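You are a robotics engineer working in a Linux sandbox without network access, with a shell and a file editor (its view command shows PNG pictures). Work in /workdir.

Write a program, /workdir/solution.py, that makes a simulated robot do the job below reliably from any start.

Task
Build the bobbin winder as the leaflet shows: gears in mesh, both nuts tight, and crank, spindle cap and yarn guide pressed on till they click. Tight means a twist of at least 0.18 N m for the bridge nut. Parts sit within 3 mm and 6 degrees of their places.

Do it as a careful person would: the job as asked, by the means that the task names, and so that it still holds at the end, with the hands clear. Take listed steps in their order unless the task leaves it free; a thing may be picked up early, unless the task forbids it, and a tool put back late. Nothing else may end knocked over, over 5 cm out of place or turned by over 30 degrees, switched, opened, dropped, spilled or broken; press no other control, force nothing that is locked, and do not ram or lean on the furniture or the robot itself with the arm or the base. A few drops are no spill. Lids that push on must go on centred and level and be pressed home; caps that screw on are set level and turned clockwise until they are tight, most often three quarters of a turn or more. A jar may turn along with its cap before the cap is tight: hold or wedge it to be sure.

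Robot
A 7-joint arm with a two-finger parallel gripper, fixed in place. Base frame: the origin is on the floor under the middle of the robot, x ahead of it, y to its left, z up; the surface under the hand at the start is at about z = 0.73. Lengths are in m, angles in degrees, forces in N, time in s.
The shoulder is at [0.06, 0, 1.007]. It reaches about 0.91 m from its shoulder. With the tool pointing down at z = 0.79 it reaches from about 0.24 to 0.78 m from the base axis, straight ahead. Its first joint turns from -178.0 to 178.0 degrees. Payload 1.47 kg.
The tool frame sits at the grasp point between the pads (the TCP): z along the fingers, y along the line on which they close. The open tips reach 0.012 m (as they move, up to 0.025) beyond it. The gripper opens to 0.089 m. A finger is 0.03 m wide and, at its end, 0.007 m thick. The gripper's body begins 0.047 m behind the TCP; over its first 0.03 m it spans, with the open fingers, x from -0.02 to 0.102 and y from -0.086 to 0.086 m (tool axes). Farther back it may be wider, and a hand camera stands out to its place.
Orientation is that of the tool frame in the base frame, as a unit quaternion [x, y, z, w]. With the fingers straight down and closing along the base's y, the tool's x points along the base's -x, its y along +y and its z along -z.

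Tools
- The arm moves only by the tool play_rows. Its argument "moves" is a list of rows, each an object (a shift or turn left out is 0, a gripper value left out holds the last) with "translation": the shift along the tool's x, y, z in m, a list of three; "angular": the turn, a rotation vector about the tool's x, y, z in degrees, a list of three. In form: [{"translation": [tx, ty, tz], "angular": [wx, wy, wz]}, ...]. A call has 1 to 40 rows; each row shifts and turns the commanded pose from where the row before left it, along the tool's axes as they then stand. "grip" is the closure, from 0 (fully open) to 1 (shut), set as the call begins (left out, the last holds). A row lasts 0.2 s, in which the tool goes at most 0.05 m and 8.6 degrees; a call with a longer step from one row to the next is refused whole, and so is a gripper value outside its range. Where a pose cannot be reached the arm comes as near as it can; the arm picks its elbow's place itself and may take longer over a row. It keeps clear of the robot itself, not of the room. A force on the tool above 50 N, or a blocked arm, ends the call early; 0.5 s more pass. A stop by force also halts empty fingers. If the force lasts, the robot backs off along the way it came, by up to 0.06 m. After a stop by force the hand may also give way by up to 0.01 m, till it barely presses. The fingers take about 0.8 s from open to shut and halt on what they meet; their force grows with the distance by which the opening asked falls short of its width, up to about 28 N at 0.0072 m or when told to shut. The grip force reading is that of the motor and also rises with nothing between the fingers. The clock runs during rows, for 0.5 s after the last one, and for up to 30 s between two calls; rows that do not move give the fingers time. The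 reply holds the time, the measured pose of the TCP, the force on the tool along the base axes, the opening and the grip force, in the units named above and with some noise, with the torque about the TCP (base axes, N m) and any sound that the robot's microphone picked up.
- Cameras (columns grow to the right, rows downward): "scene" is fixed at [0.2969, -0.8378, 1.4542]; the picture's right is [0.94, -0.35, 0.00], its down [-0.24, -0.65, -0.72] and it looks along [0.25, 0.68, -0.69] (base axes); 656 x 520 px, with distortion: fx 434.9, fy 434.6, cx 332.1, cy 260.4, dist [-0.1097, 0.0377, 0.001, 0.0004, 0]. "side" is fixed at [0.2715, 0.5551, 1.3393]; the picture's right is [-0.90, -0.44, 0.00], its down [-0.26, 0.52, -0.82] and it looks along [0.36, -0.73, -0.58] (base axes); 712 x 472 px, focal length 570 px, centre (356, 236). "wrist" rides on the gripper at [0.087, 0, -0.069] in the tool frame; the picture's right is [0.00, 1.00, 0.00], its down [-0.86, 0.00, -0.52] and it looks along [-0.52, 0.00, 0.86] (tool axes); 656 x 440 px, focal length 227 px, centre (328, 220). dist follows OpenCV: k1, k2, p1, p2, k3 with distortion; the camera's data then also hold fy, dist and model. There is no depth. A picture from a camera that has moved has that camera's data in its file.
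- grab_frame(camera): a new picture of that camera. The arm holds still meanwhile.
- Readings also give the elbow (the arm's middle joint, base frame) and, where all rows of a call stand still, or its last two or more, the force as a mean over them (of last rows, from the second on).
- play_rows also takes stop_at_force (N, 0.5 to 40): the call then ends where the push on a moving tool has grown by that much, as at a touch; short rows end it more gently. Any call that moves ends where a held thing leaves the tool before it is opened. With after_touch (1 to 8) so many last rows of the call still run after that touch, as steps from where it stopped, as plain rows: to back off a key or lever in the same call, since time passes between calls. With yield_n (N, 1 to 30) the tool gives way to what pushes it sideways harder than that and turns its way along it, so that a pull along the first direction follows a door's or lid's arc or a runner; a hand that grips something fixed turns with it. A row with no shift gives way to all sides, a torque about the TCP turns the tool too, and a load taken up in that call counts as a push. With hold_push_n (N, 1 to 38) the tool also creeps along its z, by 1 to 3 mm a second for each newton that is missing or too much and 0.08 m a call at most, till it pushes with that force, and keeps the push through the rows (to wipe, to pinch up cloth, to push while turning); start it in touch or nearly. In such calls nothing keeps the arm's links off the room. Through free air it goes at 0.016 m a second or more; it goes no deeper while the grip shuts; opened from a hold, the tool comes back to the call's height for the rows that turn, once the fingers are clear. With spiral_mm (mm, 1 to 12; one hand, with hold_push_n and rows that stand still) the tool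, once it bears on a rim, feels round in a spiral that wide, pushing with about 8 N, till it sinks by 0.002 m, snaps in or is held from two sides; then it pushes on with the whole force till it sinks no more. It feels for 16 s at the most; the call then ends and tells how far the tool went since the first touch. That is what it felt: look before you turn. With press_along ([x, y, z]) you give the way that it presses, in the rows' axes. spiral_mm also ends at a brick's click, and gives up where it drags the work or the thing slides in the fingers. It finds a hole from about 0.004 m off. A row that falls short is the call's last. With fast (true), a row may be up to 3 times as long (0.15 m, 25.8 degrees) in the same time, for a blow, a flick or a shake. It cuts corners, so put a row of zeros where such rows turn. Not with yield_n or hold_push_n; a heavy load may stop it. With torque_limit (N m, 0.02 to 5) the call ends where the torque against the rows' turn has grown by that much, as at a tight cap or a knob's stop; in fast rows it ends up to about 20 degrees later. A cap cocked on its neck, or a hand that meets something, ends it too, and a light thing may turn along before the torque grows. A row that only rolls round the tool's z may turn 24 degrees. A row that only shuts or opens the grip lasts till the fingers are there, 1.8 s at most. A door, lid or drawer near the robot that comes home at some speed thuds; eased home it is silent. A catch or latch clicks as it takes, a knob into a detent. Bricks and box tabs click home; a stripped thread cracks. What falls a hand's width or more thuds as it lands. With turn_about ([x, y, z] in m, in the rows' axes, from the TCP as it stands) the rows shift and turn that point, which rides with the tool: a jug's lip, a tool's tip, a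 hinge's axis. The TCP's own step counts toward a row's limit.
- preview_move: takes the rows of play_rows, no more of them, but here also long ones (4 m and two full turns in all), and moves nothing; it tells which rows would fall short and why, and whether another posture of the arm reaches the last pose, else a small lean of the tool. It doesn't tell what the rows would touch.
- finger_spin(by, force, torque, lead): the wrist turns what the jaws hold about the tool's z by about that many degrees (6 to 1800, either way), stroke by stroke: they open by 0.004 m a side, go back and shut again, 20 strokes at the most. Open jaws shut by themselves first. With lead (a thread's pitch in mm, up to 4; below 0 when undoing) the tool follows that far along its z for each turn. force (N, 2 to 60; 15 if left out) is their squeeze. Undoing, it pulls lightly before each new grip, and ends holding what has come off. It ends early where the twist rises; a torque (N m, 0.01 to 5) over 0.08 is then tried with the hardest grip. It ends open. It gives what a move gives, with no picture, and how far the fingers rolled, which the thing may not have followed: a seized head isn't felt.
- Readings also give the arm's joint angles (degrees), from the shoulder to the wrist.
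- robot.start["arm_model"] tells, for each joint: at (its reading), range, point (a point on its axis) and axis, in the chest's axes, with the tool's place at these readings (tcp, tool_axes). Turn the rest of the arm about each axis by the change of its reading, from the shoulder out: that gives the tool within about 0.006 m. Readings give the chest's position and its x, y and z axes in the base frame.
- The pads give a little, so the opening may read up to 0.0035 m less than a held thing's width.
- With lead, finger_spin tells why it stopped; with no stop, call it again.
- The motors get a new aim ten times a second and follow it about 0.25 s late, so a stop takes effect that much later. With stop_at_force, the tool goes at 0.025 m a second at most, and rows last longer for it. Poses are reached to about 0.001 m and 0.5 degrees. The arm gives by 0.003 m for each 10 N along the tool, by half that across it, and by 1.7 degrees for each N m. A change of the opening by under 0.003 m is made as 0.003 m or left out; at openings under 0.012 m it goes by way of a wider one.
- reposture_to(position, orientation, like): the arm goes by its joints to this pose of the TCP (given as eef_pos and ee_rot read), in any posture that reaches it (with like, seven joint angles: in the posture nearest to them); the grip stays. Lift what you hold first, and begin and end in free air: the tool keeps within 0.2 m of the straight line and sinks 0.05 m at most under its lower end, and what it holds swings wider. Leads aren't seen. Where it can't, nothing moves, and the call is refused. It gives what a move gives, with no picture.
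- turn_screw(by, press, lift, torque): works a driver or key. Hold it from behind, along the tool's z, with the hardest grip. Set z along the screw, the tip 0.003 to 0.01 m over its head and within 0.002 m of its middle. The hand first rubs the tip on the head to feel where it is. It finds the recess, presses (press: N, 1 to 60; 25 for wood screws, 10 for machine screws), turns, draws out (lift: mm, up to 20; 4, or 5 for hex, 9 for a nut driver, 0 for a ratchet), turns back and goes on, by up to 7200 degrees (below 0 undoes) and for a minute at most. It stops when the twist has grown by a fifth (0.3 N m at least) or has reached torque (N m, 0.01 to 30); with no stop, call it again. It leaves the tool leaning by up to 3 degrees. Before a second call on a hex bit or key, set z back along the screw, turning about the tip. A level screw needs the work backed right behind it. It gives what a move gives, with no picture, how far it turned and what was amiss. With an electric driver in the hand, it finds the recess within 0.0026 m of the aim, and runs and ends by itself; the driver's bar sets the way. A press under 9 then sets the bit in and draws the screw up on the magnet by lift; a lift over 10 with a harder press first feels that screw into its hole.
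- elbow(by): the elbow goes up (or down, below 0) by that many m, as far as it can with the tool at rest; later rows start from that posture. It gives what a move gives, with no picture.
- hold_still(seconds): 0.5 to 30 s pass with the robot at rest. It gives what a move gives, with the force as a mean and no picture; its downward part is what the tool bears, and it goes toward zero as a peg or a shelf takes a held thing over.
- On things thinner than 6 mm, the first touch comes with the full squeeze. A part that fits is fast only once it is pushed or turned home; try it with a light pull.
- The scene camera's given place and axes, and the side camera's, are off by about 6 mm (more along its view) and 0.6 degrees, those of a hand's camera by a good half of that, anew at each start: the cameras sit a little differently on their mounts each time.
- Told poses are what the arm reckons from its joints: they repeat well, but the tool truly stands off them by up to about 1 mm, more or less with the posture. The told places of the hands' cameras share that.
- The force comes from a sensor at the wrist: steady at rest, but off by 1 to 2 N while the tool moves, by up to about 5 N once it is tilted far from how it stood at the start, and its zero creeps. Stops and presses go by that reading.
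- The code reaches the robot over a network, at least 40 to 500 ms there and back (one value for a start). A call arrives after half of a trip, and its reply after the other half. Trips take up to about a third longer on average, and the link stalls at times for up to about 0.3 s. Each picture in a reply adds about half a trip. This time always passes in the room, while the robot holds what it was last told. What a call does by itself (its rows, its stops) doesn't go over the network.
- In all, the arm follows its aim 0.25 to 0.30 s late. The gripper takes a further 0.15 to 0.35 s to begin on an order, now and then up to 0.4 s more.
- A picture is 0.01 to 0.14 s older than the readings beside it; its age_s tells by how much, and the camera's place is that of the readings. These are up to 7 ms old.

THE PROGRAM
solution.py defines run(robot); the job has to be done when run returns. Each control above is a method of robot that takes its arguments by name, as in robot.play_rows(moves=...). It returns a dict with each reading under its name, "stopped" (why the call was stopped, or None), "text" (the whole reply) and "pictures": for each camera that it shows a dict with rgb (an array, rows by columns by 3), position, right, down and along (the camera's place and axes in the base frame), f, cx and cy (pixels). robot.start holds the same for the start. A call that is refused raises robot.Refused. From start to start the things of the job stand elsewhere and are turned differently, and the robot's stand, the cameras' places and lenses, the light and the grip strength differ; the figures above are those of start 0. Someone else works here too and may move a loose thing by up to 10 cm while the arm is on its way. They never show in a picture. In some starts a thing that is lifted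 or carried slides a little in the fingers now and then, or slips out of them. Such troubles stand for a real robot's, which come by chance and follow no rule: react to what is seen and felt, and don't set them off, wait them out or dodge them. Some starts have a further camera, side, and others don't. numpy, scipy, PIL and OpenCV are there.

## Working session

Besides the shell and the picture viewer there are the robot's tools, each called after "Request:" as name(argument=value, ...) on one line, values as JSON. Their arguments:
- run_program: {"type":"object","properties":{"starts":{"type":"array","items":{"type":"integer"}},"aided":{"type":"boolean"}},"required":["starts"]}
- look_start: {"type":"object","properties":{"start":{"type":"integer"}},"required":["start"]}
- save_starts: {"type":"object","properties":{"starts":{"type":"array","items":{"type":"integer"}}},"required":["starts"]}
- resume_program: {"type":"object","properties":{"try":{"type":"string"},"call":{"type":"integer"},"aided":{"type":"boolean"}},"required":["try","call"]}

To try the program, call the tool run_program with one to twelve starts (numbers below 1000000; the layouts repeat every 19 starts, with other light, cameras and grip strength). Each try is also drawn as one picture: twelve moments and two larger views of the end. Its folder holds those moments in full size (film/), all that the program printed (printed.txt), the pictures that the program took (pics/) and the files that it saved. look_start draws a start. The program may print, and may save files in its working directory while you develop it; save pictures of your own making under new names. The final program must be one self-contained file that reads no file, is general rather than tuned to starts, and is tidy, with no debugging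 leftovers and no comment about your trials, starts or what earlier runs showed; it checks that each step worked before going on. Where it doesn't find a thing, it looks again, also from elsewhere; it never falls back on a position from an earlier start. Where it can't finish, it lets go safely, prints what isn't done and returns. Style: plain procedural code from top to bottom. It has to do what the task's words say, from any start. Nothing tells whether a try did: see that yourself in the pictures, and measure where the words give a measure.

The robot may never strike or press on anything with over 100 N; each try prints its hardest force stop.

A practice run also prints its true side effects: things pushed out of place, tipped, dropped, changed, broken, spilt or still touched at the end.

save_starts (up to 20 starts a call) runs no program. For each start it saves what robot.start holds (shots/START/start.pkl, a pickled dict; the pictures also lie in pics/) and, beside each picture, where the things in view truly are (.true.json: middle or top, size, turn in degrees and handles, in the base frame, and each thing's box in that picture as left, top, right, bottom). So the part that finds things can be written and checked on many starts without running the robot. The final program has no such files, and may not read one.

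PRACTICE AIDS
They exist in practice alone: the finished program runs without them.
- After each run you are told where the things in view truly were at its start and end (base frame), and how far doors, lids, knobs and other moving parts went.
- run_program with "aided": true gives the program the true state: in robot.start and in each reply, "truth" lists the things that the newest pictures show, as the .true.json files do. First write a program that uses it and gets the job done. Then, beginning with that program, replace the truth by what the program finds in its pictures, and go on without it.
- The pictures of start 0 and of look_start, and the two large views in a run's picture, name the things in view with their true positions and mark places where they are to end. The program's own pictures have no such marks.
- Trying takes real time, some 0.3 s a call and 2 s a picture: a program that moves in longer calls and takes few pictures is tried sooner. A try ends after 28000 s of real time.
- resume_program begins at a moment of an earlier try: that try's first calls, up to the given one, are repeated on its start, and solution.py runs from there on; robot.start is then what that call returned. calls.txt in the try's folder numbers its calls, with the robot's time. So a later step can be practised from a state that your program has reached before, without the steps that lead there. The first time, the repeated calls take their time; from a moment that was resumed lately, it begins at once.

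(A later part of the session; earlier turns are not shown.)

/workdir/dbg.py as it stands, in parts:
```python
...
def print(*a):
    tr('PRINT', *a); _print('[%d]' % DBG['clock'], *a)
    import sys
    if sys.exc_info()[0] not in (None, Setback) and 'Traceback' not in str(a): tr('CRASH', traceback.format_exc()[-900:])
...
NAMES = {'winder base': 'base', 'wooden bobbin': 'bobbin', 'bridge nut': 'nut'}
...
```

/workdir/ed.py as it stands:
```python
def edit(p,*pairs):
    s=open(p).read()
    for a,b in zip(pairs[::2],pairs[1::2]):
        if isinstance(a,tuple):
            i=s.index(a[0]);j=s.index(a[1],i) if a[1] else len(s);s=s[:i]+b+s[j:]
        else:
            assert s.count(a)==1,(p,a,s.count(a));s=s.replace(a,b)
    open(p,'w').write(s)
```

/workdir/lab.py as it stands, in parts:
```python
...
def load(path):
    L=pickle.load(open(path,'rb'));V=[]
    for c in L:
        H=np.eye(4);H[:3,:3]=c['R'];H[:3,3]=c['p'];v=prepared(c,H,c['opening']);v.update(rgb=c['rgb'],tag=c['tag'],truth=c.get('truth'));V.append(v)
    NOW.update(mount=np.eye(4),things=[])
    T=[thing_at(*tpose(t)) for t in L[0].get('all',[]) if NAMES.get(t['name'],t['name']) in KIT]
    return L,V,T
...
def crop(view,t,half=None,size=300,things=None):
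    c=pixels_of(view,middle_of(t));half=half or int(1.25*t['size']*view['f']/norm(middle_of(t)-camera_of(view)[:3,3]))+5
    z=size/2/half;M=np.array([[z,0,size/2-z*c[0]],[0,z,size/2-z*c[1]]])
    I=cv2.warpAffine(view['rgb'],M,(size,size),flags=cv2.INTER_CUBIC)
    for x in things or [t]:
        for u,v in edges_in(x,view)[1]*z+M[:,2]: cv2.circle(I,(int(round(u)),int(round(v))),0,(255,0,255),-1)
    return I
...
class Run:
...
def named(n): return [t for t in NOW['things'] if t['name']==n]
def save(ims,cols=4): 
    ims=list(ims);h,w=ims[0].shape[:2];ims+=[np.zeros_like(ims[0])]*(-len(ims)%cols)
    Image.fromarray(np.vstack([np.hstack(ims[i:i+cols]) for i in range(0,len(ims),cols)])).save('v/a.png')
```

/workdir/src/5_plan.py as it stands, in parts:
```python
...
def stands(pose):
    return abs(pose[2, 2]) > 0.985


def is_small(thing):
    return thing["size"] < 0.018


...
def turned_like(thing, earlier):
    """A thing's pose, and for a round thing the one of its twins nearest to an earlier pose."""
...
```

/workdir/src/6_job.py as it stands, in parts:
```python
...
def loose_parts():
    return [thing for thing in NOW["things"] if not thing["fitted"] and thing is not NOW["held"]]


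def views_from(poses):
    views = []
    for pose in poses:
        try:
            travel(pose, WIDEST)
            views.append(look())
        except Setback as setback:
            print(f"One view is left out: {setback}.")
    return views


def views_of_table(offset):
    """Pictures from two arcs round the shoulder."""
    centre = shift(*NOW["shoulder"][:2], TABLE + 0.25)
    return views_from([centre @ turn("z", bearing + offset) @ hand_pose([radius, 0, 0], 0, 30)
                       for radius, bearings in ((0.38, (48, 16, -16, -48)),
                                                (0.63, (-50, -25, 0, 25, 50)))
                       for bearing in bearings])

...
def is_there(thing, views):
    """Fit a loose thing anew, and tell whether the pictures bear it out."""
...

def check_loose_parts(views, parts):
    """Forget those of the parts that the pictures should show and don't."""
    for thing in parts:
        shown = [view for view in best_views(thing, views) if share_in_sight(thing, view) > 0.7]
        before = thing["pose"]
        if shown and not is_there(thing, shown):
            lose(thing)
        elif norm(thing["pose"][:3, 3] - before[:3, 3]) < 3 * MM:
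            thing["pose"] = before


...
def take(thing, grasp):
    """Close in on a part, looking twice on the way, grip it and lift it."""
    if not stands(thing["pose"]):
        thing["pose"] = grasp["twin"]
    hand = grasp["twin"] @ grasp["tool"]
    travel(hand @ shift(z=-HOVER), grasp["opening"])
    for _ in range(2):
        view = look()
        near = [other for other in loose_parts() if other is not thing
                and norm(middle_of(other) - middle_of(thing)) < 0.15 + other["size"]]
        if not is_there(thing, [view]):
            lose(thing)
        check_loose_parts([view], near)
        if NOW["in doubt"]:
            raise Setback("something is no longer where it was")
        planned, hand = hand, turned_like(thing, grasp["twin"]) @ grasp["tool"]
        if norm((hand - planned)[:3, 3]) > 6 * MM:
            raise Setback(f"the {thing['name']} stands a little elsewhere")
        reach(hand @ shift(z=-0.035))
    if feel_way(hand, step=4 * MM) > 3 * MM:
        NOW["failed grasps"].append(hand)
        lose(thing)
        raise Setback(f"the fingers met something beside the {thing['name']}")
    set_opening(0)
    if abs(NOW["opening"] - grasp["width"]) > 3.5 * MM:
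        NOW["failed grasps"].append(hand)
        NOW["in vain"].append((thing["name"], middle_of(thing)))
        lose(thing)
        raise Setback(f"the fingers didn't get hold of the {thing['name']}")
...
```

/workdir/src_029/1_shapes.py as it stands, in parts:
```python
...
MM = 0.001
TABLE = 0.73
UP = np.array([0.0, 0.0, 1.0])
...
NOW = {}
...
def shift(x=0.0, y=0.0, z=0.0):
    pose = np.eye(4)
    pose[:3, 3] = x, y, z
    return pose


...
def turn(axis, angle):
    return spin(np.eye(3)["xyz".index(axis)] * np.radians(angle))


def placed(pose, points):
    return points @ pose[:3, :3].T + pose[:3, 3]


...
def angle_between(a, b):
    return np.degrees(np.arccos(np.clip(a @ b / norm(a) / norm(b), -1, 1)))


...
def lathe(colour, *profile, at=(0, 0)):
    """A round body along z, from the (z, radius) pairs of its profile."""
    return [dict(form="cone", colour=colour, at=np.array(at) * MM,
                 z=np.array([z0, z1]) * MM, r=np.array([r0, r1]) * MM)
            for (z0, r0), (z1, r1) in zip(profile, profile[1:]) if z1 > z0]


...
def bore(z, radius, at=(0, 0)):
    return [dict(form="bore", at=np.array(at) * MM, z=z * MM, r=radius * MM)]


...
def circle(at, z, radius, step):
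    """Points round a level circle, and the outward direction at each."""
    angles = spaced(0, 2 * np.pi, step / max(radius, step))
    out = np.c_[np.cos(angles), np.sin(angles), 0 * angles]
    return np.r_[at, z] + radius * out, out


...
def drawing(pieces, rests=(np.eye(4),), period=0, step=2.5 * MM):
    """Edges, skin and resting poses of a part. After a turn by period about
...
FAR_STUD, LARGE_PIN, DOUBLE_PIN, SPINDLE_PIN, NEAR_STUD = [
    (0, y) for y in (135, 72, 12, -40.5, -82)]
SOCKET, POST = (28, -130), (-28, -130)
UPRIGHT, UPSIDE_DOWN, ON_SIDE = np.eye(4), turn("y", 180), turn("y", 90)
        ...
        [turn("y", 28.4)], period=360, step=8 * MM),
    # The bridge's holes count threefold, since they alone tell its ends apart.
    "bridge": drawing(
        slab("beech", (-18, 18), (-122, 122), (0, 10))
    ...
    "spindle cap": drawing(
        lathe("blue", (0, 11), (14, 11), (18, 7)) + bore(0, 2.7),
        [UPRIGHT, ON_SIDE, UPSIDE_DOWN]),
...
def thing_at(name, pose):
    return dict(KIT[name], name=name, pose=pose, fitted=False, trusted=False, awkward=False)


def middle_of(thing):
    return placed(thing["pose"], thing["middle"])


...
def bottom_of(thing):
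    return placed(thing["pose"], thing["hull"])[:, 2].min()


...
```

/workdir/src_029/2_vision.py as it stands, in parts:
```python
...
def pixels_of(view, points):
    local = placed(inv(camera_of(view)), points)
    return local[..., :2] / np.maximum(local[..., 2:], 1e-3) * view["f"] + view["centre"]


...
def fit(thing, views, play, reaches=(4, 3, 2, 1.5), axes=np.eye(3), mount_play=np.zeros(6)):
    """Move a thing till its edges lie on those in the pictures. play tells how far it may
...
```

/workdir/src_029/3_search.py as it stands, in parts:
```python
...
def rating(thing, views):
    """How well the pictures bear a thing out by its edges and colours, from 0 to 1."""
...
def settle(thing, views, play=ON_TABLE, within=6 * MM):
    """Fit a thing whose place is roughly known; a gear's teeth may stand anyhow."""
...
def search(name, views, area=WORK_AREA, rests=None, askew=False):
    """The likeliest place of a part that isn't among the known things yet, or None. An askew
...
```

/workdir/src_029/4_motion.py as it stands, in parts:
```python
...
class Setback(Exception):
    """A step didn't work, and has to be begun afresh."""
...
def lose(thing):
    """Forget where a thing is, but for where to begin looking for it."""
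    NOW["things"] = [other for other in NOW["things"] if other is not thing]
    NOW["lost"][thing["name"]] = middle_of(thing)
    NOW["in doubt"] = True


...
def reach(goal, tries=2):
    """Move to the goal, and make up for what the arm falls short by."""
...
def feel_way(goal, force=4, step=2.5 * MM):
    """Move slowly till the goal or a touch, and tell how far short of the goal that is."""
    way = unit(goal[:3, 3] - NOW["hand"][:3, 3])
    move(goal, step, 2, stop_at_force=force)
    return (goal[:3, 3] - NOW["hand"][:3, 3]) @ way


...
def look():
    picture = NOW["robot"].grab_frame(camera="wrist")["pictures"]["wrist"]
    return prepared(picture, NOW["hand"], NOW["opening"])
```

```bash
cd /workdir && export OMP_NUM_THREADS=1 OPENBLAS_NUM_THREADS=1 && python - <<'E'
from ed import edit
edit('src/6_job.py',
'''def check_loose_parts(views, parts):''','''def check_stance(thing, views):
    """A small part looks much alike however it rests, till it is seen from close by."""
    def mark(pose):
        thing["pose"] = pose
        fit(thing, views, (3, 3, 3 * thing["awkward"], 0, 0, 15), (4, 3, 3, 2, 1.5, 1.5))
        alike = angle_between(thing["pose"][:3, 2], seemed[:3, 2]) < 20
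        return rating(thing, views) + 0.02 * alike, alike, thing["pose"]

    seemed, spot = thing["pose"], shift(*middle_of(thing)[:2], bottom_of(thing))
    poses = [seemed] + [spot @ turn("z", yaw) @ rest for rest in thing["rests"]
                        for yaw in range(0, 360, 360 if stands(rest) else 30)]
    _, alike, best = max(map(mark, poses), key=lambda entry: entry[0])
    thing["pose"] = seemed if alike else best
    if not alike:
        raise Setback(f"the {thing['name']} rests otherwise than it seemed")


def check_loose_parts(views, parts):''',
('''    for _ in range(2):
        view = look()
        near =''','''    if feel_way(hand, step=4 * MM) > 3 * MM:
        NOW["failed'''),
'''    views = []
    for _ in range(2):
        views.append(look())
        near = [other for other in loose_parts() if other is not thing
                and norm(middle_of(other) - middle_of(thing)) < 0.15 + other["size"]]
        if not is_there(thing, views[-1:]):
            lose(thing)
        check_loose_parts(views[-1:], near)
        if NOW["in doubt"]:
            raise Setback("something is no longer where it was")
        planned, hand = hand, turned_like(thing, grasp["twin"]) @ grasp["tool"]
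        if norm((hand - planned)[:3, 3]) > 6 * MM:
            raise Setback(f"the {thing['name']} stands a little elsewhere")
        reach(hand @ shift(z=-0.035))
    if is_small(thing):
        check_stance(thing, views)
''')
E
cat > t22.py <<'E'
# check_stance on all recorded takes of small parts
from t15 import *
n=bad=0
for d in sorted(glob.glob('runs/02[4678]_*'))[int(sys.argv[1])::2]:
    try: R=Run(d)
    except Exception as e: continue
    L=open(d+'/trace.txt').read().split('\n')
    for i,l in enumerate(L):
        m=re.search(r"CHOOSE_PART -> \(array\(\[(.*?)\]",l)
        if not m: continue
        c=np.array([float(x) for x in m.group(1).split(',')]);ns=[]
        for x in L[i+1:i+30]:
            if 'PRINT' in x or 'FEEL_WAY' in x: break
            if 'LOOK' in x: ns.append(int(x.split()[0]))
        if len(ns)!=2: continue
        V=[R.view(k) for k in ns];t=min(NOW['things'],key=lambda t:norm(middle_of(t)-c))
        if not is_small(t): continue
        T=[x for x in V[1]['truth'] if NAMES.get(x['name'],x['name'])==t['name'] and norm(x['centre']-middle_of(t))<.01]
        t['awkward']=bottom_of(t)>TABLE+.002;settle(t,V[1:]);was=angle_between(t['pose'][:3,2],UP);t0=time.time();n+=1
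        try: check_stance(t,V);ch=False
        except Setback: ch=True
        now=angle_between(t['pose'][:3,2],UP)
        if ch or not T or abs(now-T[0]['tilt'])>20: print(d,ns,t['name'],t['awkward'],'was %d now %d'%(was,now),'true',T and T[0]['tilt'],'%.1fs'%(time.time()-t0),flush=True)
print(n,'takes')
E
python t22.py 0 & python t22.py 1; wait
```

```text
runs/024_start29 [257, 259] nut False was 0 now 0 true [] 0.3s
runs/024_start32 [717, 719] tension disc False was 0 now 0 true [] 0.0s
runs/027_start69 [352, 355] nut False was 0 now 0 true [] 0.5s
runs/028_start57 [367, 369] nut False was 0 now 180 true 180 0.5s
runs/027_start69 [517, 520] nut True was 5 now 5 true 180 0.5s
runs/027_start69 [536, 539] nut False was 0 now 180 true 180 0.2s
runs/028_start57 [1042, 1045] spindle cap True was 6 now 90 true 90 0.6s
runs/028_start63 [521, 523] nut False was 0 now 180 true 180 0.3s
runs/028_start64 [644, 646] nut False was 0 now 180 true 180 0.4s
runs/028_start64 [788, 791] nut True was 5 now 5 true 180 0.4s
runs/028_start63 [1203, 1205] tension weight False was 0 now 0 true [] 0.4s
runs/028_start63 [1261, 1263] tension weight False was 0 now 0 true [] 0.2s
runs/028_start64 [1063, 1066] spindle cap False was 0 now 180 true 0 0.4s
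runs/028_start74 [633, 636] nut False was 0 now 180 true [] 0.2s
runs/028_start74 [989, 992] spindle cap False was 0 now 90 true 90 0.4s
runs/028_start74 [1121, 1124] spindle cap False was 0 now 90 true 90 0.2s
runs/028_start74 [1278, 1281] spindle cap False was 0 now 90 true 90 0.4s
runs/028_start71 [797, 800] spindle cap False was 0 now 0 true 90 0.5s
runs/028_start71 [818, 821] spindle cap False was 0 now 90 true 90 0.2s
runs/028_start71 [949, 952] spindle cap False was 0 now 90 true 90 0.4s
65 takes
72 takes
```

```bash
cd /workdir && export OMP_NUM_THREADS=1 OPENBLAS_NUM_THREADS=1 && python - <<'E'
from t15 import *
ims=[]
for d,ns in (('028_start71',[797,800]),('028_start64',[1063,1066]),('028_start63',[1203,1205])):
    R=Run(d);V=[R.view(k) for k in ns];t=min([t for t in NOW['things'] if not t['fitted']],key=lambda t:norm(middle_of(t)-V[1]['hand'][:3,3]));settle(t,V[1:])
    print(d,t['name'],rating(t,V),placed(inv(NOW['base']['pose']),middle_of(t)),[(x['name'],placed(inv(NOW['base']['pose']),np.array(x['centre'])),x['tilt']) for x in V[1]['truth'] if x['name']==t['name']])
    ims+=[crop(v,t,half=45,size=300) for v in V]
save(ims,6)
E
```

```text
028_start71 spindle cap 0.6162473564895405 [-0.0638 -0.0541  0.009 ] [('spindle cap', array([-0.0627, -0.0533,  0.011 ]), 90)]
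028_start64 spindle cap 0.7080826711096911 [-0.0672 -0.0043  0.009 ] [('spindle cap', array([-0.0668, -0.0036,  0.009 ]), 0)]
028_start63 tension weight 0.6038424276478741 [-0.0325 -0.1684  0.009 ] []
```

View /workdir/v/a.png

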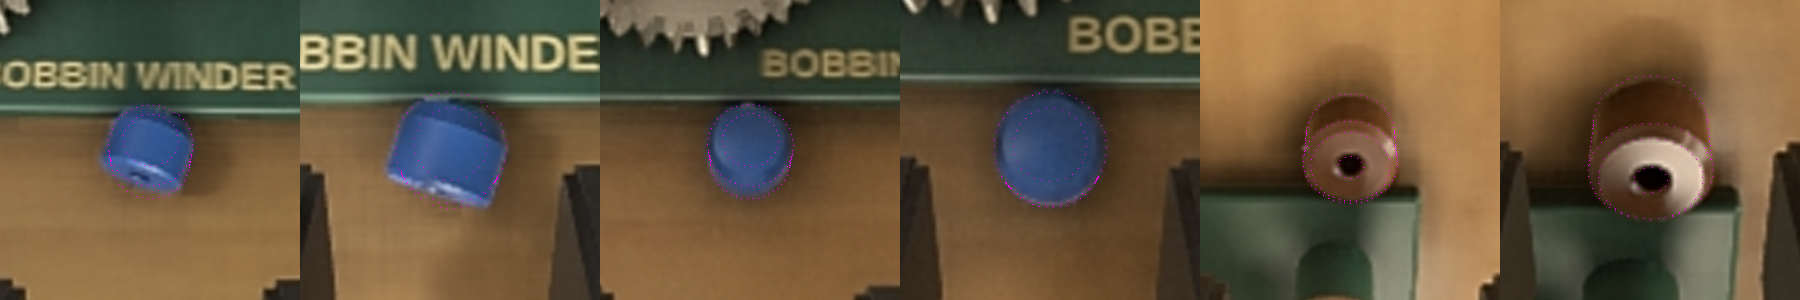

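```bash
cd /workdir && export OMP_NUM_THREADS=1 OPENBLAS_NUM_THREADS=1 && cat > t23.py <<'E'
# margins of the true stance on all recorded takes of small parts, for several bore weights
from t15 import *
def kit(w):
    return {"nut": drawing(lathe("steel", (0, 7), (4, 7), (4, 13), (12, 13)) + w*(bore(0, 3) + bore(12, 3)),[UPRIGHT, ON_SIDE, UPSIDE_DOWN]),
    "tension weight": drawing(lathe("brown", (0, 12), (16, 12), (18, 10)) + w*(bore(0, 3.2) + bore(18, 3.2)),[UPRIGHT, ON_SIDE, UPSIDE_DOWN]),
    "spindle cap": drawing(lathe("blue", (0, 11), (14, 11), (18, 7)) + w*bore(0, 2.7),[UPRIGHT, ON_SIDE, UPSIDE_DOWN])}
K={w:kit(w) for w in (1,3,5)};res=[]
for d in sorted(glob.glob('runs/02[4678]_*'))[int(sys.argv[1])::2]:
    try: R=Run(d)
    except Exception as e: continue
    L=open(d+'/trace.txt').read().split('\n')
    for i,l in enumerate(L):
        m=re.search(r"CHOOSE_PART -> \(array\(\[(.*?)\]",l)
        if not m: continue
        c=np.array([float(x) for x in m.group(1).split(',')]);ns=[]
        for x in L[i+1:i+30]:
            if 'PRINT' in x or 'FEEL_WAY' in x: break
            if 'LOOK' in x: ns.append(int(x.split()[0]))
        if len(ns)!=2: continue
        V=[R.view(k) for k in ns];t=min(NOW['things'],key=lambda t:norm(middle_of(t)-c))
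        if t['name'] not in K[1] or bottom_of(t)>TABLE+.002: continue
        T=[x for x in V[1]['truth'] if NAMES.get(x['name'],x['name'])==t['name'] and norm(x['centre']-middle_of(t))<.01]
        if not T: continue
        k=round(T[0]['tilt']/90);spot=shift(*middle_of(t)[:2],TABLE);row=[]
        for w in K:
            t.update(K[w][t['name']]);marks=[]
            for rest in t['rests']:
                b=0
                for yaw in range(0,360,360 if stands(rest) else 30):
                    t['pose']=spot@turn('z',yaw)@rest;fit(t,V,(3,3,0,0,0,15),(4,3,3,2,1.5,1.5));b=max(b,rating(t,V))
                marks.append(b)
            row.append(marks)
        res.append((d,ns,t['name'],k,np.array(row)))
pickle.dump(res,open('v/st%s.pkl'%sys.argv[1],'wb'))
E
python t23.py 0 & python t23.py 1; wait; python - <<'E'
import pickle,numpy as np
np.set_printoptions(precision=2,suppress=True,linewidth=200)
res=pickle.load(open('v/st0.pkl','rb'))+pickle.load(open('v/st1.pkl','rb'))
for name in ('nut','spindle cap','tension weight'):
  for k in range(3):
    A=np.array([r[4] for r in res if r[2]==name and r[3]==k])
    if not len(A): continue
    print(name,k,len(A))
    for j in range(3):
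        if j!=k: print('   vs',j,*[np.sort(A[:,w,k]-A[:,w,j])[:4] for w in range(3)])
    print('   own min',A[:,:,k].min(0))
E
```

```text
nut 0 51
   vs 1 [0.18 0.19 0.19 0.19] [0.24 0.24 0.24 0.24] [0.27 0.27 0.28 0.28]
   vs 2 [0.13 0.14 0.14 0.14] [0.14 0.15 0.15 0.17] [0.12 0.13 0.13 0.15]
   own min [0.73 0.75 0.76]
nut 2 4
   vs 0 [0.04 0.05 0.05 0.07] [0.04 0.04 0.05 0.08] [0.02 0.03 0.04 0.06]
   vs 1 [0.13 0.15 0.16 0.16] [0.16 0.18 0.18 0.19] [0.18 0.2  0.2  0.21]
   own min [0.65 0.68 0.71]
spindle cap 0 18
   vs 1 [0.04 0.04 0.04 0.04] [0.05 0.08 0.08 0.08] [0.01 0.03 0.04 0.06]
   vs 2 [-0.03  0.02  0.03  0.04] [0.03 0.09 0.09 0.09] [0.08 0.12 0.12 0.12]
   own min [0.62 0.62 0.62]
spindle cap 1 6
   vs 0 [0.02 0.04 0.08 0.08] [0.04 0.04 0.05 0.08] [0.01 0.04 0.04 0.08]
   vs 2 [0.06 0.09 0.09 0.1 ] [0.07 0.1  0.13 0.15] [0.09 0.1  0.16 0.17]
   own min [0.57 0.62 0.62]
tension weight 0 13
   vs 1 [0.11 0.13 0.13 0.14] [0.15 0.15 0.17 0.17] [0.12 0.14 0.15 0.15]
   vs 2 [0.02 0.03 0.04 0.04] [0.01 0.03 0.03 0.03] [0.   0.02 0.02 0.03]
   own min [0.64 0.65 0.66]
```

```bash
cd /workdir && export OMP_NUM_THREADS=1 OPENBLAS_NUM_THREADS=1 && python - <<'E'
from ed import edit
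edit('src/1_shapes.py',
'''(18, 7)) + bore(0, 2.7),''','''(18, 7)) + 3 * bore(0, 2.7),''',
'''    # The bridge's holes count threefold, since they alone tell its ends apart.
''','',
'''KIT = {
''','''# The holes of the bridge and of the cap count threefold, since they alone tell their ends apart.
KIT = {
''',
'''    return dict(KIT[name], name=name, pose=pose, fitted=False, trusted=False, awkward=False)''',
'''    return dict(KIT[name], name=name, pose=pose, fitted=False, trusted=False, awkward=False,
                strayed=name in NOW["lost"])''')
edit('src/6_job.py','''    if is_small(thing):
        check_stance''','''    if thing["strayed"] and is_small(thing):
        check_stance''')
edit('lab.py',"NAMES={","NOW['lost']={}\nNAMES={")
E
cat exp_drop.py; cat rs.sh; cat t17.py | head -30; grep -nE "PRINT|SEARCH|TAKE_STOCK|CHOOSE|DROP|FOUND|DO_STEP|IS_SEATED|MOVE_WINDER|FOLLOW_BASE|RATING" runs/028_start64/trace.txt | sed -n '/DO_STEP tension weight/,$p' | cut -c1-170 | head -70
```

```text
import random
DROP = dict(armed=False, done=set())
ATTEMPTS = 8
_thread_on = thread_on
def thread_on(step):
    rnd = DROP.setdefault('rnd', random.Random(int(NOW['wood'].sum() * 1e5)))
    DROP['armed'] = id(step) not in DROP['done'] and rnd.random() < (0.08 if [s is step for s in STEPS].index(True) < 5 else 0.45)
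    DROP['done'].add(id(step))
    try: _thread_on(step)
    finally: DROP['armed'] = False
_swing = swing_to
def swing_to(pose, joints, halvings=2):
    if DROP['armed'] and NOW['held']:
        DROP['armed'] = False
        share = max(0.05, 1 - DROP['rnd'].uniform(0.015, 0.2) / norm((pose - NOW['hand'])[:3, 3]))
        j = NOW['joints'] + share * (joints - NOW['joints'])
        _swing(arm_at(j)[0], j)
        t = NOW['held']; NOW['held'] = None
        tr('DROP', t['name'], (placed(inv(NOW['base']['pose']), middle_of(t)) * 1e3).round())
        set_opening(t['width'] + 0.012); set_opening(0); NOW['held'] = t; play([STILL])
    _swing(pose, joints, halvings)
def tighten(nut): pass
_find = find_part
def find_part(name, views):
    lost = name in NOW['lost']
    r = _find(name, views)
    if lost:
        T = {tuple(t['centre']): t for v in DBG['views'][-4:] for t in v['truth'] if NAMES.get(t['name'], t['name']) == name}
        tr('FOUND', name, r and ('%.2f' % r['rating'], r['awkward'], (placed(inv(NOW['base']['pose']), middle_of(r)) * 1e3).round(), round(angle_between(r['pose'][:3, 2], UP))), 'TRUE', [((placed(inv(NOW['base']['pose']), np.array(c)) * 1e3).round(), t['tilt']) for c, t in T.items()])
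    return r
#!/bin/bash
# rs.sh runprefix : short summary
for d in runs/$1*; do echo "== ${d#runs/} $(tail -1 $d/trace.txt | awk '{print $2}')s strokes $(grep -c NUT_STROKE $d/trace.txt) spins $(grep -c '\. fing' $d/trace.txt) refused $(grep -c REFUSED $d/trace.txt) base $(grep MOVE_WINDER $d/trace.txt | sed 's/.*MOVE_WINDER//; s/  */ /g' | tr -d '\n')"; grep PRINT $d/trace.txt | sed 's/  */ /g; s/PRINT//; s/Beginning again: //' | cut -c1-200; done
# nominal planning regression on the 19 layouts (true poses): python t17.py srcdir k n
import sys,glob,pickle,time,json
exec(''.join(open(f).read() for f in sorted(glob.glob(sys.argv[1]+'/*.py'))))
src=open('lab.py').read();exec(src[src.index('NAMES='):src.index('def load')])
def hd(h): return '%d/%d' % (heading(h[:, 0]), round(angle_between(h[:3, 2], -UP) * np.sign(h[2, 0] + 1e-9)))
for s in range(19)[int(sys.argv[2])::int(sys.argv[3])]:
    learn_arm(pickle.load(open(f'shots/{s}/start.pkl','rb')));T={}
    for f in glob.glob(f'shots/{s}/pics/*.true.json'):
        J=json.load(open(f));J=J if isinstance(J,list) else J['things']
        for t in J:
            if NAMES.get(t['name'],t['name']) in KIT: T[tuple(t['centre'])]=t
    NOW.update({'things':[thing_at(*tpose(t)) for t in T.values()],'held':None,'clutter':np.zeros((0,3)),'failed grasps':[],'in doubt':False})
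    B=[t for t in NOW['things'] if t['name']=='base']
    if not B: print(s,'no base');continue
    NOW['base']=B[0];B[0]['fitted']=True;b=middle_of(B[0])
    L=thing_at('leaflet',shift(b[0]+.28,b[1],TABLE)@KIT['leaflet']['rests'][0]);L['fitted']=True
    NOW['table']=ndimage.distance_transform_edt(np.pad(np.ones((283,560)),1))[1:-1,1:-1]*CELL
    if min(gap_between(L,t) for t in NOW['things'])>.03: NOW['things'].append(L);close_off(L)
    out=[]
    def take_stock(): raise Setback('stock')
    for step in STEPS:
        try:
            for hop in range(4):
                t,g=choose_part(step)
                if 'down' not in g: break
                out.append('%s:%d@%s>%s'%(t['name'][:5],g['width']*1e3,hd(g['twin']@g['tool']),hd(g['down']@g['tool'])));t['pose']=g['down']
            if step['name'] in('yarn guide','bridge'): out.append('%s@%s'%(t['name'][:4],hd(g['twin']@g['tool'])))
            t.update(pose=place_of(step),fitted=True)
        except Setback as e: out.append('!%s %s'%(step['name'],e))
    print(s,*out,flush=True)
1810:1221 2000.0  DO_STEP tension weight
1811:1221 2000.0   CHOOSE_PART -> (array([ 0.7182, -0.4111,  0.739 ]), 'az -30 tilt 25', 0.038, array([ 0.5459, -0.31  ])) (7s)
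1834:1236 2033.0   CHOOSE_PART -> (array([ 0.5456, -0.3101,  0.739 ]), 'az -30 tilt 0', 0.038, False) (2s)
1855:1251 2057.0    DROP tension weight [  -7. -231.  114.]
1859:1254 2060.8   PRINT Beginning again: the tension weight slipped out of the fingers.
1864:1257 2065.3   TAKE_STOCK ['tension weight']
1894:1286 2096.9     MOVE_WINDER [ 3.7 -0.2  0. ]
1895:1286 2096.9    FOLLOW_BASE -> True 0.61  (0s)
1908:1298 2113.2    SEARCH -> tension weight 0.66 [ 0.5613 -0.1669  0.739 ] up 0 askew False (1s)
1909:1298 2113.2    FOUND tension weight ('0.66', False, array([  -3., -227.,    9.]), 0) TRUE [(array([  -4., -227.,    9.]), 0)]
1910:1298 2113.2   TAKE_STOCK -> ([], [2.6, -0.6, 3.9, -0.1, -0.2, -0.2]) (30s)
1911:1298 2113.2   CHOOSE_PART -> (array([ 0.5613, -0.1669,  0.739 ]), 'az -14 tilt 0', 0.038, False) (2s)
1942:1320 2156.9   FOLLOW_BASE -> True 0.49 err [ 2.4 -0.2 -0.3] tilt 0 (0s)
1943:1320 2156.9    RATING tension weight 0.00 1
1944:1320 2156.9   IS_SEATED -> tension weight False err [-27.    9.9  36. ] tilt 90 (0s)
1959:1334 2175.4    MOVE_WINDER [-2.2  0.4  0. ]
1960:1334 2175.4   FOLLOW_BASE -> True 0.64 err [ 0.1  0.2 -0.3] tilt 0 (0s)
1961:1334 2175.4    RATING tension weight 0.00 3
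1962:1334 2175.4   IS_SEATED -> tension weight False err [-28.6  10.1  36. ] tilt 90 (0s)
1963:1334 2175.4   PRINT Beginning again: the tension weight isn't at its place.
1967:1336 2179.2   TAKE_STOCK ['tension weight']
1995:1363 2211.6     MOVE_WINDER [1.6 0.5 0. ]
1996:1363 2211.6    FOLLOW_BASE -> True 0.58  (0s)
2009:1375 2227.6    SEARCH -> None (0s)
2010:1375 2227.6    SEARCH -> tension weight 0.39 [0.4957 0.6701 0.742 ] up 90 askew False (1s)
2011:1375 2227.6    SEARCH -> tension weight 0.59 [ 0.5654 -0.0798  0.7503] up 96 askew True (7s)
2012:1375 2227.6    FOUND tension weight ('0.59', True, array([   0., -140.,   20.]), 96) TRUE [(array([  -1., -141.,   22.]), 90)]
2013:1375 2227.6   TAKE_STOCK -> ([], [2.6, -0.6, 3.9, -0.1, -0.2, -0.2]) (36s)
2014:1375 2227.6   PRINT Beginning again: the tension weight can't be reached.
2018:1377 2246.8   TAKE_STOCK ['tension weight']
2046:1404 2277.7    FOLLOW_BASE -> True 0.57  (0s)
2059:1416 2294.0    SEARCH -> None (0s)
2060:1416 2294.0    SEARCH -> tension weight 0.44 [0.4908 0.748  0.742 ] up 90 askew False (1s)
2061:1416 2294.0    SEARCH -> tension weight 0.60 [ 0.5641 -0.08    0.7522] up 94 askew True (7s)
2062:1416 2294.0    FOUND tension weight ('0.60', True, array([  -1., -141.,   22.]), 94) TRUE [(array([  -1., -141.,   22.]), 90)]
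2063:1416 2294.0   TAKE_STOCK -> ([], [2.6, -0.6, 3.9, -0.1, -0.2, -0.2]) (37s)
2064:1416 2294.0   PRINT Beginning again: the tension weight can't be reached.
2069:1419 2316.2   TAKE_STOCK ['tension weight']
2097:1446 2345.8     MOVE_WINDER [ 0.7 -0.7  0. ]
2098:1446 2345.8    FOLLOW_BASE -> True 0.58  (0s)
2111:1458 2362.0    SEARCH -> None (0s)
2112:1458 2362.0    SEARCH -> tension weight 0.51 [0.4942 0.6781 0.742 ] up 90 askew False (1s)
2113:1458 2362.0    SEARCH -> tension weight 0.60 [ 0.5641 -0.08    0.7528] up 95 askew True (8s)
2114:1458 2362.0    FOUND tension weight ('0.60', True, array([  -1., -140.,   23.]), 95) TRUE [(array([  -1., -140.,   22.]), 90)]
2115:1458 2362.0   TAKE_STOCK -> ([], [2.6, -0.6, 3.9, -0.1, -0.2, -0.2]) (38s)
2116:1458 2362.0   PRINT Beginning again: the tension weight can't be reached.
2121:1461 2384.9   TAKE_STOCK ['tension weight']
2149:1488 2416.3    FOLLOW_BASE -> True 0.55  (0s)
2162:1500 2432.3    SEARCH -> None (1s)
2163:1500 2432.3    SEARCH -> tension weight 0.42 [0.4884 0.6782 0.739 ] up 180 askew False (1s)
2164:1500 2432.3    SEARCH -> tension weight 0.59 [ 0.5649 -0.0797  0.7515] up 97 askew True (8s)
2165:1500 2432.3    FOUND tension weight ('0.59', True, array([  -0., -140.,   22.]), 97) TRUE [(array([  -1., -140.,   22.]), 90)]
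2166:1500 2432.3   TAKE_STOCK -> ([], [2.6, -0.6, 3.9, -0.1, -0.2, -0.2]) (38s)
2167:1500 2432.3   PRINT Beginning again: the tension weight can't be reached.
2171:1502 2453.4   TAKE_STOCK ['tension weight']
2199:1529 2484.1    FOLLOW_BASE -> True 0.55  (0s)
2212:1541 2500.1    SEARCH -> None (0s)
2213:1541 2500.1    SEARCH -> tension weight 0.45 [0.5004 0.7485 0.742 ] up 90 askew False (1s)
2214:1541 2500.1    SEARCH -> tension weight 0.60 [ 0.5643 -0.0799  0.7519] up 94 askew True (8s)
2215:1541 2500.1    FOUND tension weight ('0.60', True, array([  -1., -140.,   22.]), 94) TRUE [(array([  -1., -140.,   22.]), 90)]
2216:1541 2500.1   TAKE_STOCK -> ([], [2.6, -0.6, 3.9, -0.1, -0.2, -0.2]) (37s)
2217:1541 2500.1   PRINT Beginning again: the tension weight can't be reached.
2221:1543 2521.4   TAKE_STOCK ['tension weight']
2249:1570 2552.3    FOLLOW_BASE -> True 0.58  (0s)
2262:1582 2568.3    SEARCH -> None (0s)
2263:1582 2568.3    SEARCH -> tension weight 0.51 [0.4955 0.678  0.742 ] up 90 askew False (1s)
2264:1582 2568.3    SEARCH -> tension weight 0.59 [ 0.5648 -0.0797  0.7508] up 98 askew True (8s)
2265:1582 2568.3    FOUND tension weight ('0.59', True, array([  -0., -140.,   21.]), 98) TRUE [(array([  -1., -140.,   22.]), 90)]
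2266:1582 2568.3   TAKE_STOCK -> ([], [2.6, -0.6, 3.9, -0.1, -0.2, -0.2]) (37s)
2267:1582 2568.3   PRINT Beginning again: the tension weight can't be reached.
```

```bash
cd /workdir && for d in runs/02[4678]_*; do awk -v d=${d#runs/} '/DO_STEP [a-z]/{st=$4" "$5} /TAKE_STOCK \[/{s=1} /TAKE_STOCK ->/{s=0} /MOVE_WINDER/{m=$0; sub(/.*MOVE_WINDER/,"",m); getline; f=$0; sub(/.*->/,"",f); print d, st, (s?"SURVEY":"seat"), m, f}' $d/trace.txt; done | cut -c1-140
```

```text
024_start27 nut  seat  [-0.4 -2.2  0. ]  True 0.57 err [ 0.4 -2.  -0.3] tilt 0 (0s)
024_start27 nut  seat  [-0.4  2.1  0. ]  True 0.63 err [ 0.1  0.1 -0.3] tilt 0 (0s)
024_start27 yarn guide seat  [-0.9 -0.6  0. ]  True 0.68 err [-0.8 -0.5 -0.3] tilt 0 (0s)
024_start27 tension weight seat  [1.  0.9 0. ]  True 0.72 err [ 0.2  0.4 -0.3] tilt 0 (0s)
024_start28 yarn guide seat  [ 0.1 -1.6  0. ]  True 0.70 err [ 0.7 -1.3 -0.3] tilt 0 (0s)
024_start28 yarn guide seat  [-1.6  1.2  0. ]  True 0.74 err [-0.8 -0.1 -0.3] tilt 0 (0s)
024_start29 spacer  seat  [1.  0.2 0. ]  True 0.65 err [ 0.6  0.4 -0.3] tilt 0 (0s)
024_start29 bridge  seat  [-1.2 -0.2  0. ]  True 0.62 err [-0.6  0.2 -0.3] tilt 0 (0s)
024_start29 crank  SURVEY  [2.  0.5 0. ]  True 0.64  (0s)
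024_start29 crank  seat  [-1.6 -0.9  0. ]  True 0.63 err [-0.1 -0.2 -0.3] tilt 0 (0s)
024_start29 yarn guide seat  [-1.8 -0.   0. ]  True 0.74 err [-1.9 -0.3 -0.3] tilt 0 (0s)
024_start30 nut  seat  [0.5 0.2 0. ]  True 0.67 err [ 0.1  0.2 -0.3] tilt 0 (0s)
024_start30 crank  seat  [ 0.7 -0.4  0. ]  True 0.71 err [ 0.8 -0.2 -0.3] tilt 0 (0s)
024_start30 crank  seat  [-1.5 -0.1  0. ]  True 0.62 err [-0.7 -0.2 -0.3] tilt 0 (0s)
024_start30 yarn guide seat  [-0.7 -0.3  0. ]  True 0.71 err [-1.4 -0.5 -0.3] tilt 0 (0s)
024_start30 yarn guide seat  [-0.5  1.1  0. ]  True 0.72 err [-1.9  0.6 -0.3] tilt 0 (0s)
024_start32 bridge  seat  [-0.3 -1.9  0. ]  True 0.66 err [-0.8 -0.8 -0.3] tilt 0 (0s)
024_start32 nut  seat  [0.3 1.7 0. ]  True 0.65 err [-0.6  0.9 -0.3] tilt 0 (0s)
024_start32 nut  SURVEY  [1.8 0.4 0. ]  True 0.66  (0s)
024_start32 nut  seat  [-2.  -0.1  0. ]  True 0.70 err [-0.7  1.1 -0.3] tilt 0 (0s)
024_start32 tension disc SURVEY  [ 1.3 -0.2  0. ]  True 0.64  (0s)
024_start32 tension disc seat  [-1.6  0.2  0. ]  True 0.76 err [-1.   1.1 -0.3] tilt 0 (0s)
024_start32 yarn guide seat  [-0.6 -1.   0. ]  True 0.55 err [-1.6  0.1 -0.3] tilt 0 (0s)
024_start32 yarn guide seat  [-0.9  0.8  0. ]  True 0.74 err [-2.4  1.  -0.3] tilt 0 (0s)
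024_start32 tension weight seat  [2.1 0.2 0. ]  True 0.72 err [-0.3  1.1 -0.3] tilt 0 (0s)
024_start34 spacer  seat  [1.2 0.5 0. ]  True 0.65 err [ 0.8  0.7 -0.3] tilt 0 (0s)
024_start34 nut  seat  [-0.9 -0.4  0. ]  True 0.60 err [-0.1  0.3 -0.3] tilt 0 (0s)
024_start34 yarn guide seat  [-1.1 -0.9  0. ]  True 0.69 err [-1.2 -0.7 -0.3] tilt 0 (0s)
027_start58 spacer  seat  [1.6 0.9 0. ]  True 0.62 err [ 1.4  1.  -0.3] tilt 0 (0s)
027_start58 bridge  SURVEY  [-1.3 -0.8  0. ]  True 0.58  (0s)
027_start64 spacer  seat  [1.2 0.4 0. ]  True 0.62 err [ 1.3  0.8 -0.3] tilt 0 (0s)
027_start64 bridge  SURVEY  [-0.6 -0.5  0. ]  True 0.66  (0s)
027_start69 nut  SURVEY  [ 1.6 -0.5  0. ]  True 0.64  (0s)
027_start69 nut  seat  [-2.9  1.6  0. ]  True 0.60 err [ 2.4  0.  -0.3] tilt 0 (0s)
027_start69 nut  seat  [-0.7 -0.4  0. ]  True 0.65 err [ 1.7 -0.4 -0.3] tilt 0 (0s)
028_start57 crank  SURVEY  [ 0.8 -0.3  0. ]  True 0.58  (0s)
028_start57 crank  SURVEY  [0.1 1.2 0. ]  True 0.59  (0s)
028_start57 crank  seat  [-2.1 -1.9  0. ]  True 0.68 err [-0.6 -0.9 -0.3] tilt 0 (0s)
028_start57 bobbin  SURVEY  [1.9 1.1 0. ]  True 0.58  (0s)
028_start63 crank  seat  [0.2 5.  0. ]  True 0.70 err [ 0.3  4.8 -0.3] tilt 0 (0s)
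028_start63 crank  seat  [-0.6 -5.5  0. ]  True 0.62 err [-0.3 -0.7 -0.3] tilt 0 (0s)
028_start64 nut  SURVEY  [ 0.7 -0.2  0. ]  True 0.65  (0s)
028_start64 yarn guide seat  [-2.1 -0.1  0. ]  True 0.70 err [-1.3  0.  -0.3] tilt 0 (0s)
028_start64 tension weight SURVEY  [ 3.7 -0.2  0. ]  True 0.61  (0s)
028_start64 tension weight seat  [-2.2  0.4  0. ]  True 0.64 err [ 0.1  0.2 -0.3] tilt 0 (0s)
028_start64 tension weight SURVEY  [1.6 0.5 0. ]  True 0.58  (0s)
028_start64 tension weight SURVEY  [ 0.7 -0.7  0. ]  True 0.58  (0s)
028_start71 bobbin  SURVEY  [-0.3 -1.4  0. ]  True 0.66  (0s)
028_start71 bobbin  SURVEY  [-0.2  2.   0. ]  True 0.65 err [ 0.3  0.  -0.3] tilt 0 (0s)
028_start71 spindle cap SURVEY  [ 0.9 -1.3  0. ]  True 0.65  (0s)
028_start71 spindle cap seat  [-0.6  0.7  0. ]  True 0.68 err [ 0.5 -0.5 -0.3] tilt 0 (1s)
028_start74 crank  seat  [-0.3  4.8  0. ]  True 0.75 err [ 1.   4.7 -0.3] tilt 0 (0s)
028_start74 crank  seat  [-0.  -5.5  0. ]  True 0.65 err [ 0.9 -0.8 -0.3] tilt 0 (0s)
028_start75 nut  SURVEY  [1.2 0.1 0. ]  True 0.63  (0s)
028_start75 crank  seat  [-0.1  4.7  0. ]  True 0.66 err [ 0.9  4.5 -0.3] tilt 0 (0s)
028_start75 crank  seat  [-1.  -5.4  0. ]  True 0.58 err [-0.1 -0.9 -0.3] tilt 0 (0s)
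028_start75 tension disc SURVEY  [1.8 1.3 0. ]  True 0.65  (0s)
028_start75 yarn guide seat  [-3.5 -0.4  0. ]  True 0.72 err [-1.8  0.1 -0.3] tilt 0 (0s)
028_start75 tension weight SURVEY  [ 3.5 -0.2  0. ]  True 0.63  (0s)
028_start75 tension weight seat  [-4.8 -0.4  0. ]  True 0.63 err [-1.1 -0.4 -0.3] tilt 0 (0s)
```

```bash
cd /workdir && sed -n 1911,1943p runs/028_start64/trace.txt | cut -c1-330
```

```text
1298 2113.2   CHOOSE_PART -> (array([ 0.5613, -0.1669,  0.739 ]), 'az -14 tilt 0', 0.038, False) (2s)
1299 2118.5   . play 1 grip=0.57 p [0.5493, -0.1895, 0.9402] F [0.3, -0.1, -0.1] Tz -0.02 o 0.038 g 0.0 q [-21, 12, 0, 107, 0, 61, -92] 
1300 2121.1   . repo 0 p [0.5613, -0.1671, 0.9396] F [-0.1, -0.1, -0.3] Tz -0.01 o 0.038 g 0.0 q [-17, 13, -2, 106, 1, 62, -4] 
1301 2122.7   . play 5 p [0.5615, -0.167, 0.848] F [0.1, -0.2, -0.3] Tz -0.01 o 0.038 g 0.0 q [-16, 19, -2, 113, 1, 48, -4] 
1302 2122.7   LOOK -> (292, '') (1s)
1302 2122.7   IS_THERE -> tension weight True 0.72 err [ 0.1 -0.1  0. ] tilt 0 (0s)
1303 2124.7   . play 6 p [0.5607, -0.1674, 0.792] F [0.0, -0.3, -0.3] Tz -0.01 o 0.038 g 0.0 q [-18, 25, 0, 115, 0, 40, -3] 
1304 2124.7   LOOK -> (293, '') (1s)
1304 2124.7   IS_THERE -> tension weight True 0.72 err [-0.4 -0.3  0. ] tilt 0 (0s)
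1305 2127.7    . play 11 stop_a=4 p [0.5614, -0.1673, 0.7583] F [0.1, -0.1, -0.3] Tz 0.0 o 0.038 g 0.1 q [-18, 29, 0, 115, 0, 36, -3] 
1305 2127.7   FEEL_WAY -> short 0.8 (1s)
1306 2129.2   . play 1 grip=1.0 p [0.5614, -0.1674, 0.7584] F [0.2, -0.2, 0.1] Tz -0.01 o 0.0239 g 27.8 q [-18, 29, 0, 115, 0, 36, -3] 
1307 2131.6    . play 9 stop_a=15 p [0.5611, -0.1671, 0.7878] F [-0.1, -0.1, -0.4] Tz -0.01 o 0.0239 g 27.8 q [-18, 26, 0, 115, 0, 40, -3] 
1307 2131.6   FEEL_WAY -> short 0.6 (2s)
1307 2131.6   THREAD_ON 
1308 2133.4    . play 2 p [0.5604, -0.1682, 0.8603] F [0.2, 0.2, -0.2] Tz -0.02 o 0.0239 g 27.2 q [-18, 18, 0, 112, 0, 50, -4] 
1309 2135.3    . repo 0 p [0.5383, -0.0716, 0.8602] F [0.2, -0.2, -0.2] Tz -0.01 o 0.0239 g 28.0 q [-11, 10, 3, 123, -1, 47, 8] 
1310 2137.4    . play 3 p [0.5379, -0.069, 0.8406] F [0.2, -0.2, -0.2] Tz -0.02 o 0.0239 g 27.8 q [-11, 12, 3, 124, -1, 44, 8] 
1311 2137.4    LOOK -> (294, 'err [0.2 0.3 0.2] tilt 0') (1s)
1312 2139.0    . play 4 p [0.5386, -0.07, 0.8301] F [-0.8, 0.8, 7.8] Tz -0.01 o 0.0239 g 27.6 q [-11, 14, 3, 124, -2, 42, 8] 
1313 2140.2    . play 3 p [0.5396, -0.0708, 0.8285] F [0.0, 1.3, 12.2] Tz -0.02 o 0.0239 g 28.5 q [-11, 14, 3, 124, -1, 42, 8] 
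1314 2141.8     . play 14 stop_a=4 p [0.541, -0.0711, 0.8233] F [-0.1, -0.1, -0.3] Tz -0.01 o 0.0239 g 27.8 q [-11, 15, 3, 124, -1, 41, 8] stopped in row 5: touch
1314 2141.8    FEEL_WAY -> short 24.1 (3s)
1315 2151.2    . play 5 hold_p=8 spiral=5 p [0.5499, -0.0714, 0.804] F [-0.3, -0.3, 2.5] Tz -0.01 o 0.0239 g 27.9 q [-10, 18, 2, 123, -2, 38, 9] the tool went since the first touch: [0.0088, -0.0001, -0.0185] / stopped in row 5: it sank and bears again, or is held from two sides
1316 2152.5    . play 3 p [0.5502, -0.0716, 0.8051] F [0.3, 0.0, -0.3] Tz -0.01 o 0.0239 g 28.2 q [-11, 18, 2, 122, -1, 39, 8] 
1317 2153.8     . play 5 stop_a=4 p [0.5508, -0.0712, 0.8042] F [-0.1, -0.1, -0.1] Tz -0.01 o 0.0239 g 27.4 q [-10, 19, 2, 122, -2, 39, 8] stopped in row 4: touch
1317 2153.8    FEEL_WAY -> short 4.8 (2s)
1317 2153.8   LET_GO 
1318 2155.1    . play 1 grip=0.64 p [0.5508, -0.0712, 0.8042] F [0.4, -0.2, -0.4] Tz -0.01 o 0.0324 g 0.0 q [-10, 19, 2, 122, -2, 39, 8] 
1319 2156.9    . play 6 p [0.5505, -0.0714, 0.8644] F [0.4, -0.3, -0.3] Tz -0.02 o 0.0324 g 0.1 q [-10, 12, 2, 120, -1, 48, 8] 
1320 2156.9   LOOK -> (295, '') (1s)
1320 2156.9   FOLLOW_BASE -> True 0.49 err [ 2.4 -0.2 -0.3] tilt 0 (0s)
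1320 2156.9    RATING tension weight 0.00 1
```

```bash
cd /workdir && export OMP_NUM_THREADS=1 OPENBLAS_NUM_THREADS=1 && python - <<'E'
from t15 import *
R=Run('028_start64');ims=[]
for n in (1298-10,1311,1320):
    n=min(R.byn,key=lambda k:abs(k-n));v=R.view(n);t=named('tension disc')[0]
    print(n,[(x['name'],(placed(inv(NOW['base']['pose']),np.array(x['centre']))*1e3).round(1),x['tilt']) for x in v['truth'] if x['name'] in('tension disc','tension weight','yarn guide','bridge nut')])
    ims+=[crop(v,t,half=90,size=450,things=[t,NOW['base']])]
save(ims,3)
E
grep -nE "PRINT|THREAD_ON|FEEL_WAY|IS_SEATED|spiral|DO_STEP" runs/028_start64/trace.txt | sed -n '/DO_STEP tension disc/,/DO_STEP tension weight/p' | cut -c1-300
```

```text
1289 [('tension disc', array([ -31. , -129.9,   44. ]), 0), ('tension weight', array([  -3.8, -226.8,    9. ]), 0), ('bridge nut', array([ -2.2, -81.8,  70. ]), 0), ('bridge nut', array([ -2.7, 135.2,  70. ]), 0), ('yarn guide', array([  26. , -129.7,   45. ]), 0)]
1311 [('tension disc', array([ -31. , -129.9,   44. ]), 0), ('tension weight', array([ -28. , -128.9,   91. ]), 0), ('bridge nut', array([ -2.2, -81.8,  70. ]), 0), ('bridge nut', array([ -2.7, 135.2,  70. ]), 0), ('yarn guide', array([  26. , -129.7,   45. ]), 0)]
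1320 [('tension disc', array([ -30. , -129.9,   44. ]), 0), ('tension weight', array([  -1. , -139.8,   22. ]), 90), ('bridge nut', array([ -2.2, -81.8,  70. ]), 0), ('bridge nut', array([ -2.7, 135.2,  70. ]), 0), ('yarn guide', array([  26. , -129.7,   45. ]), 0)]
1649:1110 1838.8  DO_STEP tension disc
1662:1119 1852.6   FEEL_WAY -> short -0.0 (1s)
1665:1121 1856.9   FEEL_WAY -> short 0.3 (2s)
1666:1121 1856.9   THREAD_ON 
1673:1126 1863.4   PRINT Beginning again: the tension disc slipped out of the fingers.
1737:1177 1931.0   FEEL_WAY -> short -0.4 (1s)
1740:1179 1935.4   FEEL_WAY -> short -0.4 (2s)
1741:1179 1935.4   THREAD_ON 
1748:1185 1944.2    FEEL_WAY -> short 8.0 (8s)
1755:1188 1947.5   IS_SEATED -> tension disc True err [0.9 0.3 0.5] tilt 0 (0s)
1756:1188 1947.5  DO_STEP -> True (79s)
1757:1188 1947.5  DO_STEP yarn guide
1771:1198 1963.3   FEEL_WAY -> short -0.2 (1s)
1774:1200 1967.0   FEEL_WAY -> short -0.3 (2s)
1775:1200 1967.0   THREAD_ON 
1782:1206 1978.7    FEEL_WAY -> short 8.6 (5s)
1789:1209 1982.0   IS_SEATED -> yarn guide True err [-0.1 -0.1  0. ] tilt 0 (0s)
1799:1214 1988.4    IS_SEATED -> yarn guide True err [-1.   0.1  0. ] tilt 0 (0s)
1803:1217 1993.8    FEEL_WAY -> short 5.7 (3s)
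1809:1221 2000.0  DO_STEP -> True (48s)
1810:1221 2000.0  DO_STEP tension weight
```

View /workdir/v/a.png

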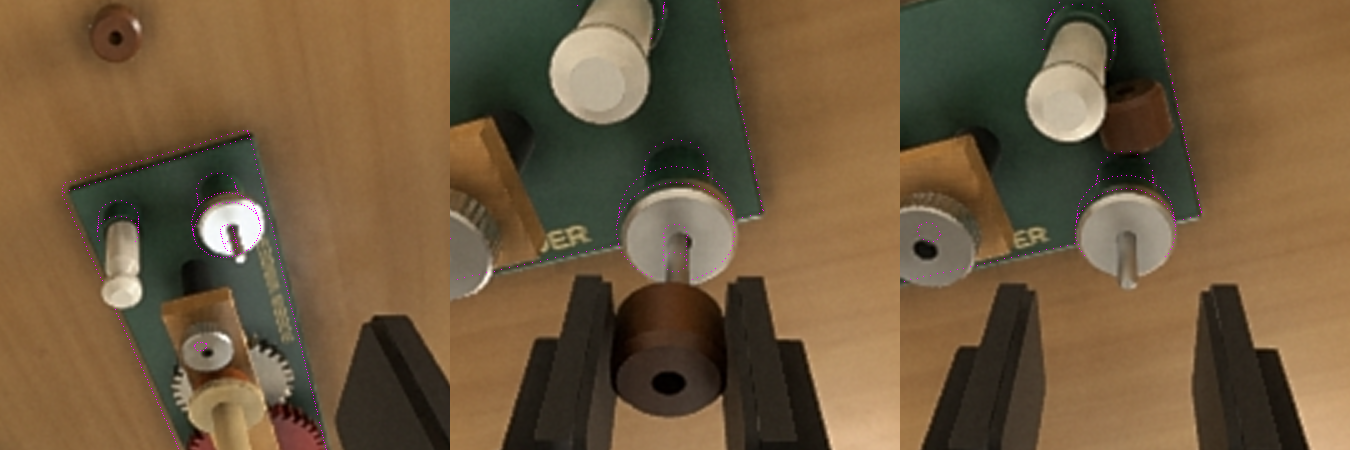

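```bash
cd /workdir && export OMP_NUM_THREADS=1 OPENBLAS_NUM_THREADS=1 && python - <<'E'
from t15 import *
ims=[]
for d in ('028_start64','028_start74'):
    R=Run(d);ns=[e['n'] for e in R.V];V=[R.view(n) for n in ns[9:13]];R.view(ns[15]);B=NOW['base']['pose']
    for at,zs in ((POST,(62,67,72,77)),(NEAR_STUD,(72,77)),(SPINDLE_PIN,(40,45))):
        for v in V[:3]:
            P=placed(B,np.array([[*at,z] for z in zs])*MM);c=pixels_of(v,P[0]);half=22;size=200;z=size/2/half
            M=np.array([[z,0,size/2-z*c[0]],[0,z,size/2-z*c[1]]]);I=cv2.warpAffine(v['rgb'],M,(size,size),flags=cv2.INTER_CUBIC)
            for u,w in pixels_of(v,P)*z+M[:,2]: cv2.circle(I,(int(round(u)),int(round(w))),2,(255,0,255),-1)
            ims.append(I)
save(ims,9)
E
```

```text
(no output)
```

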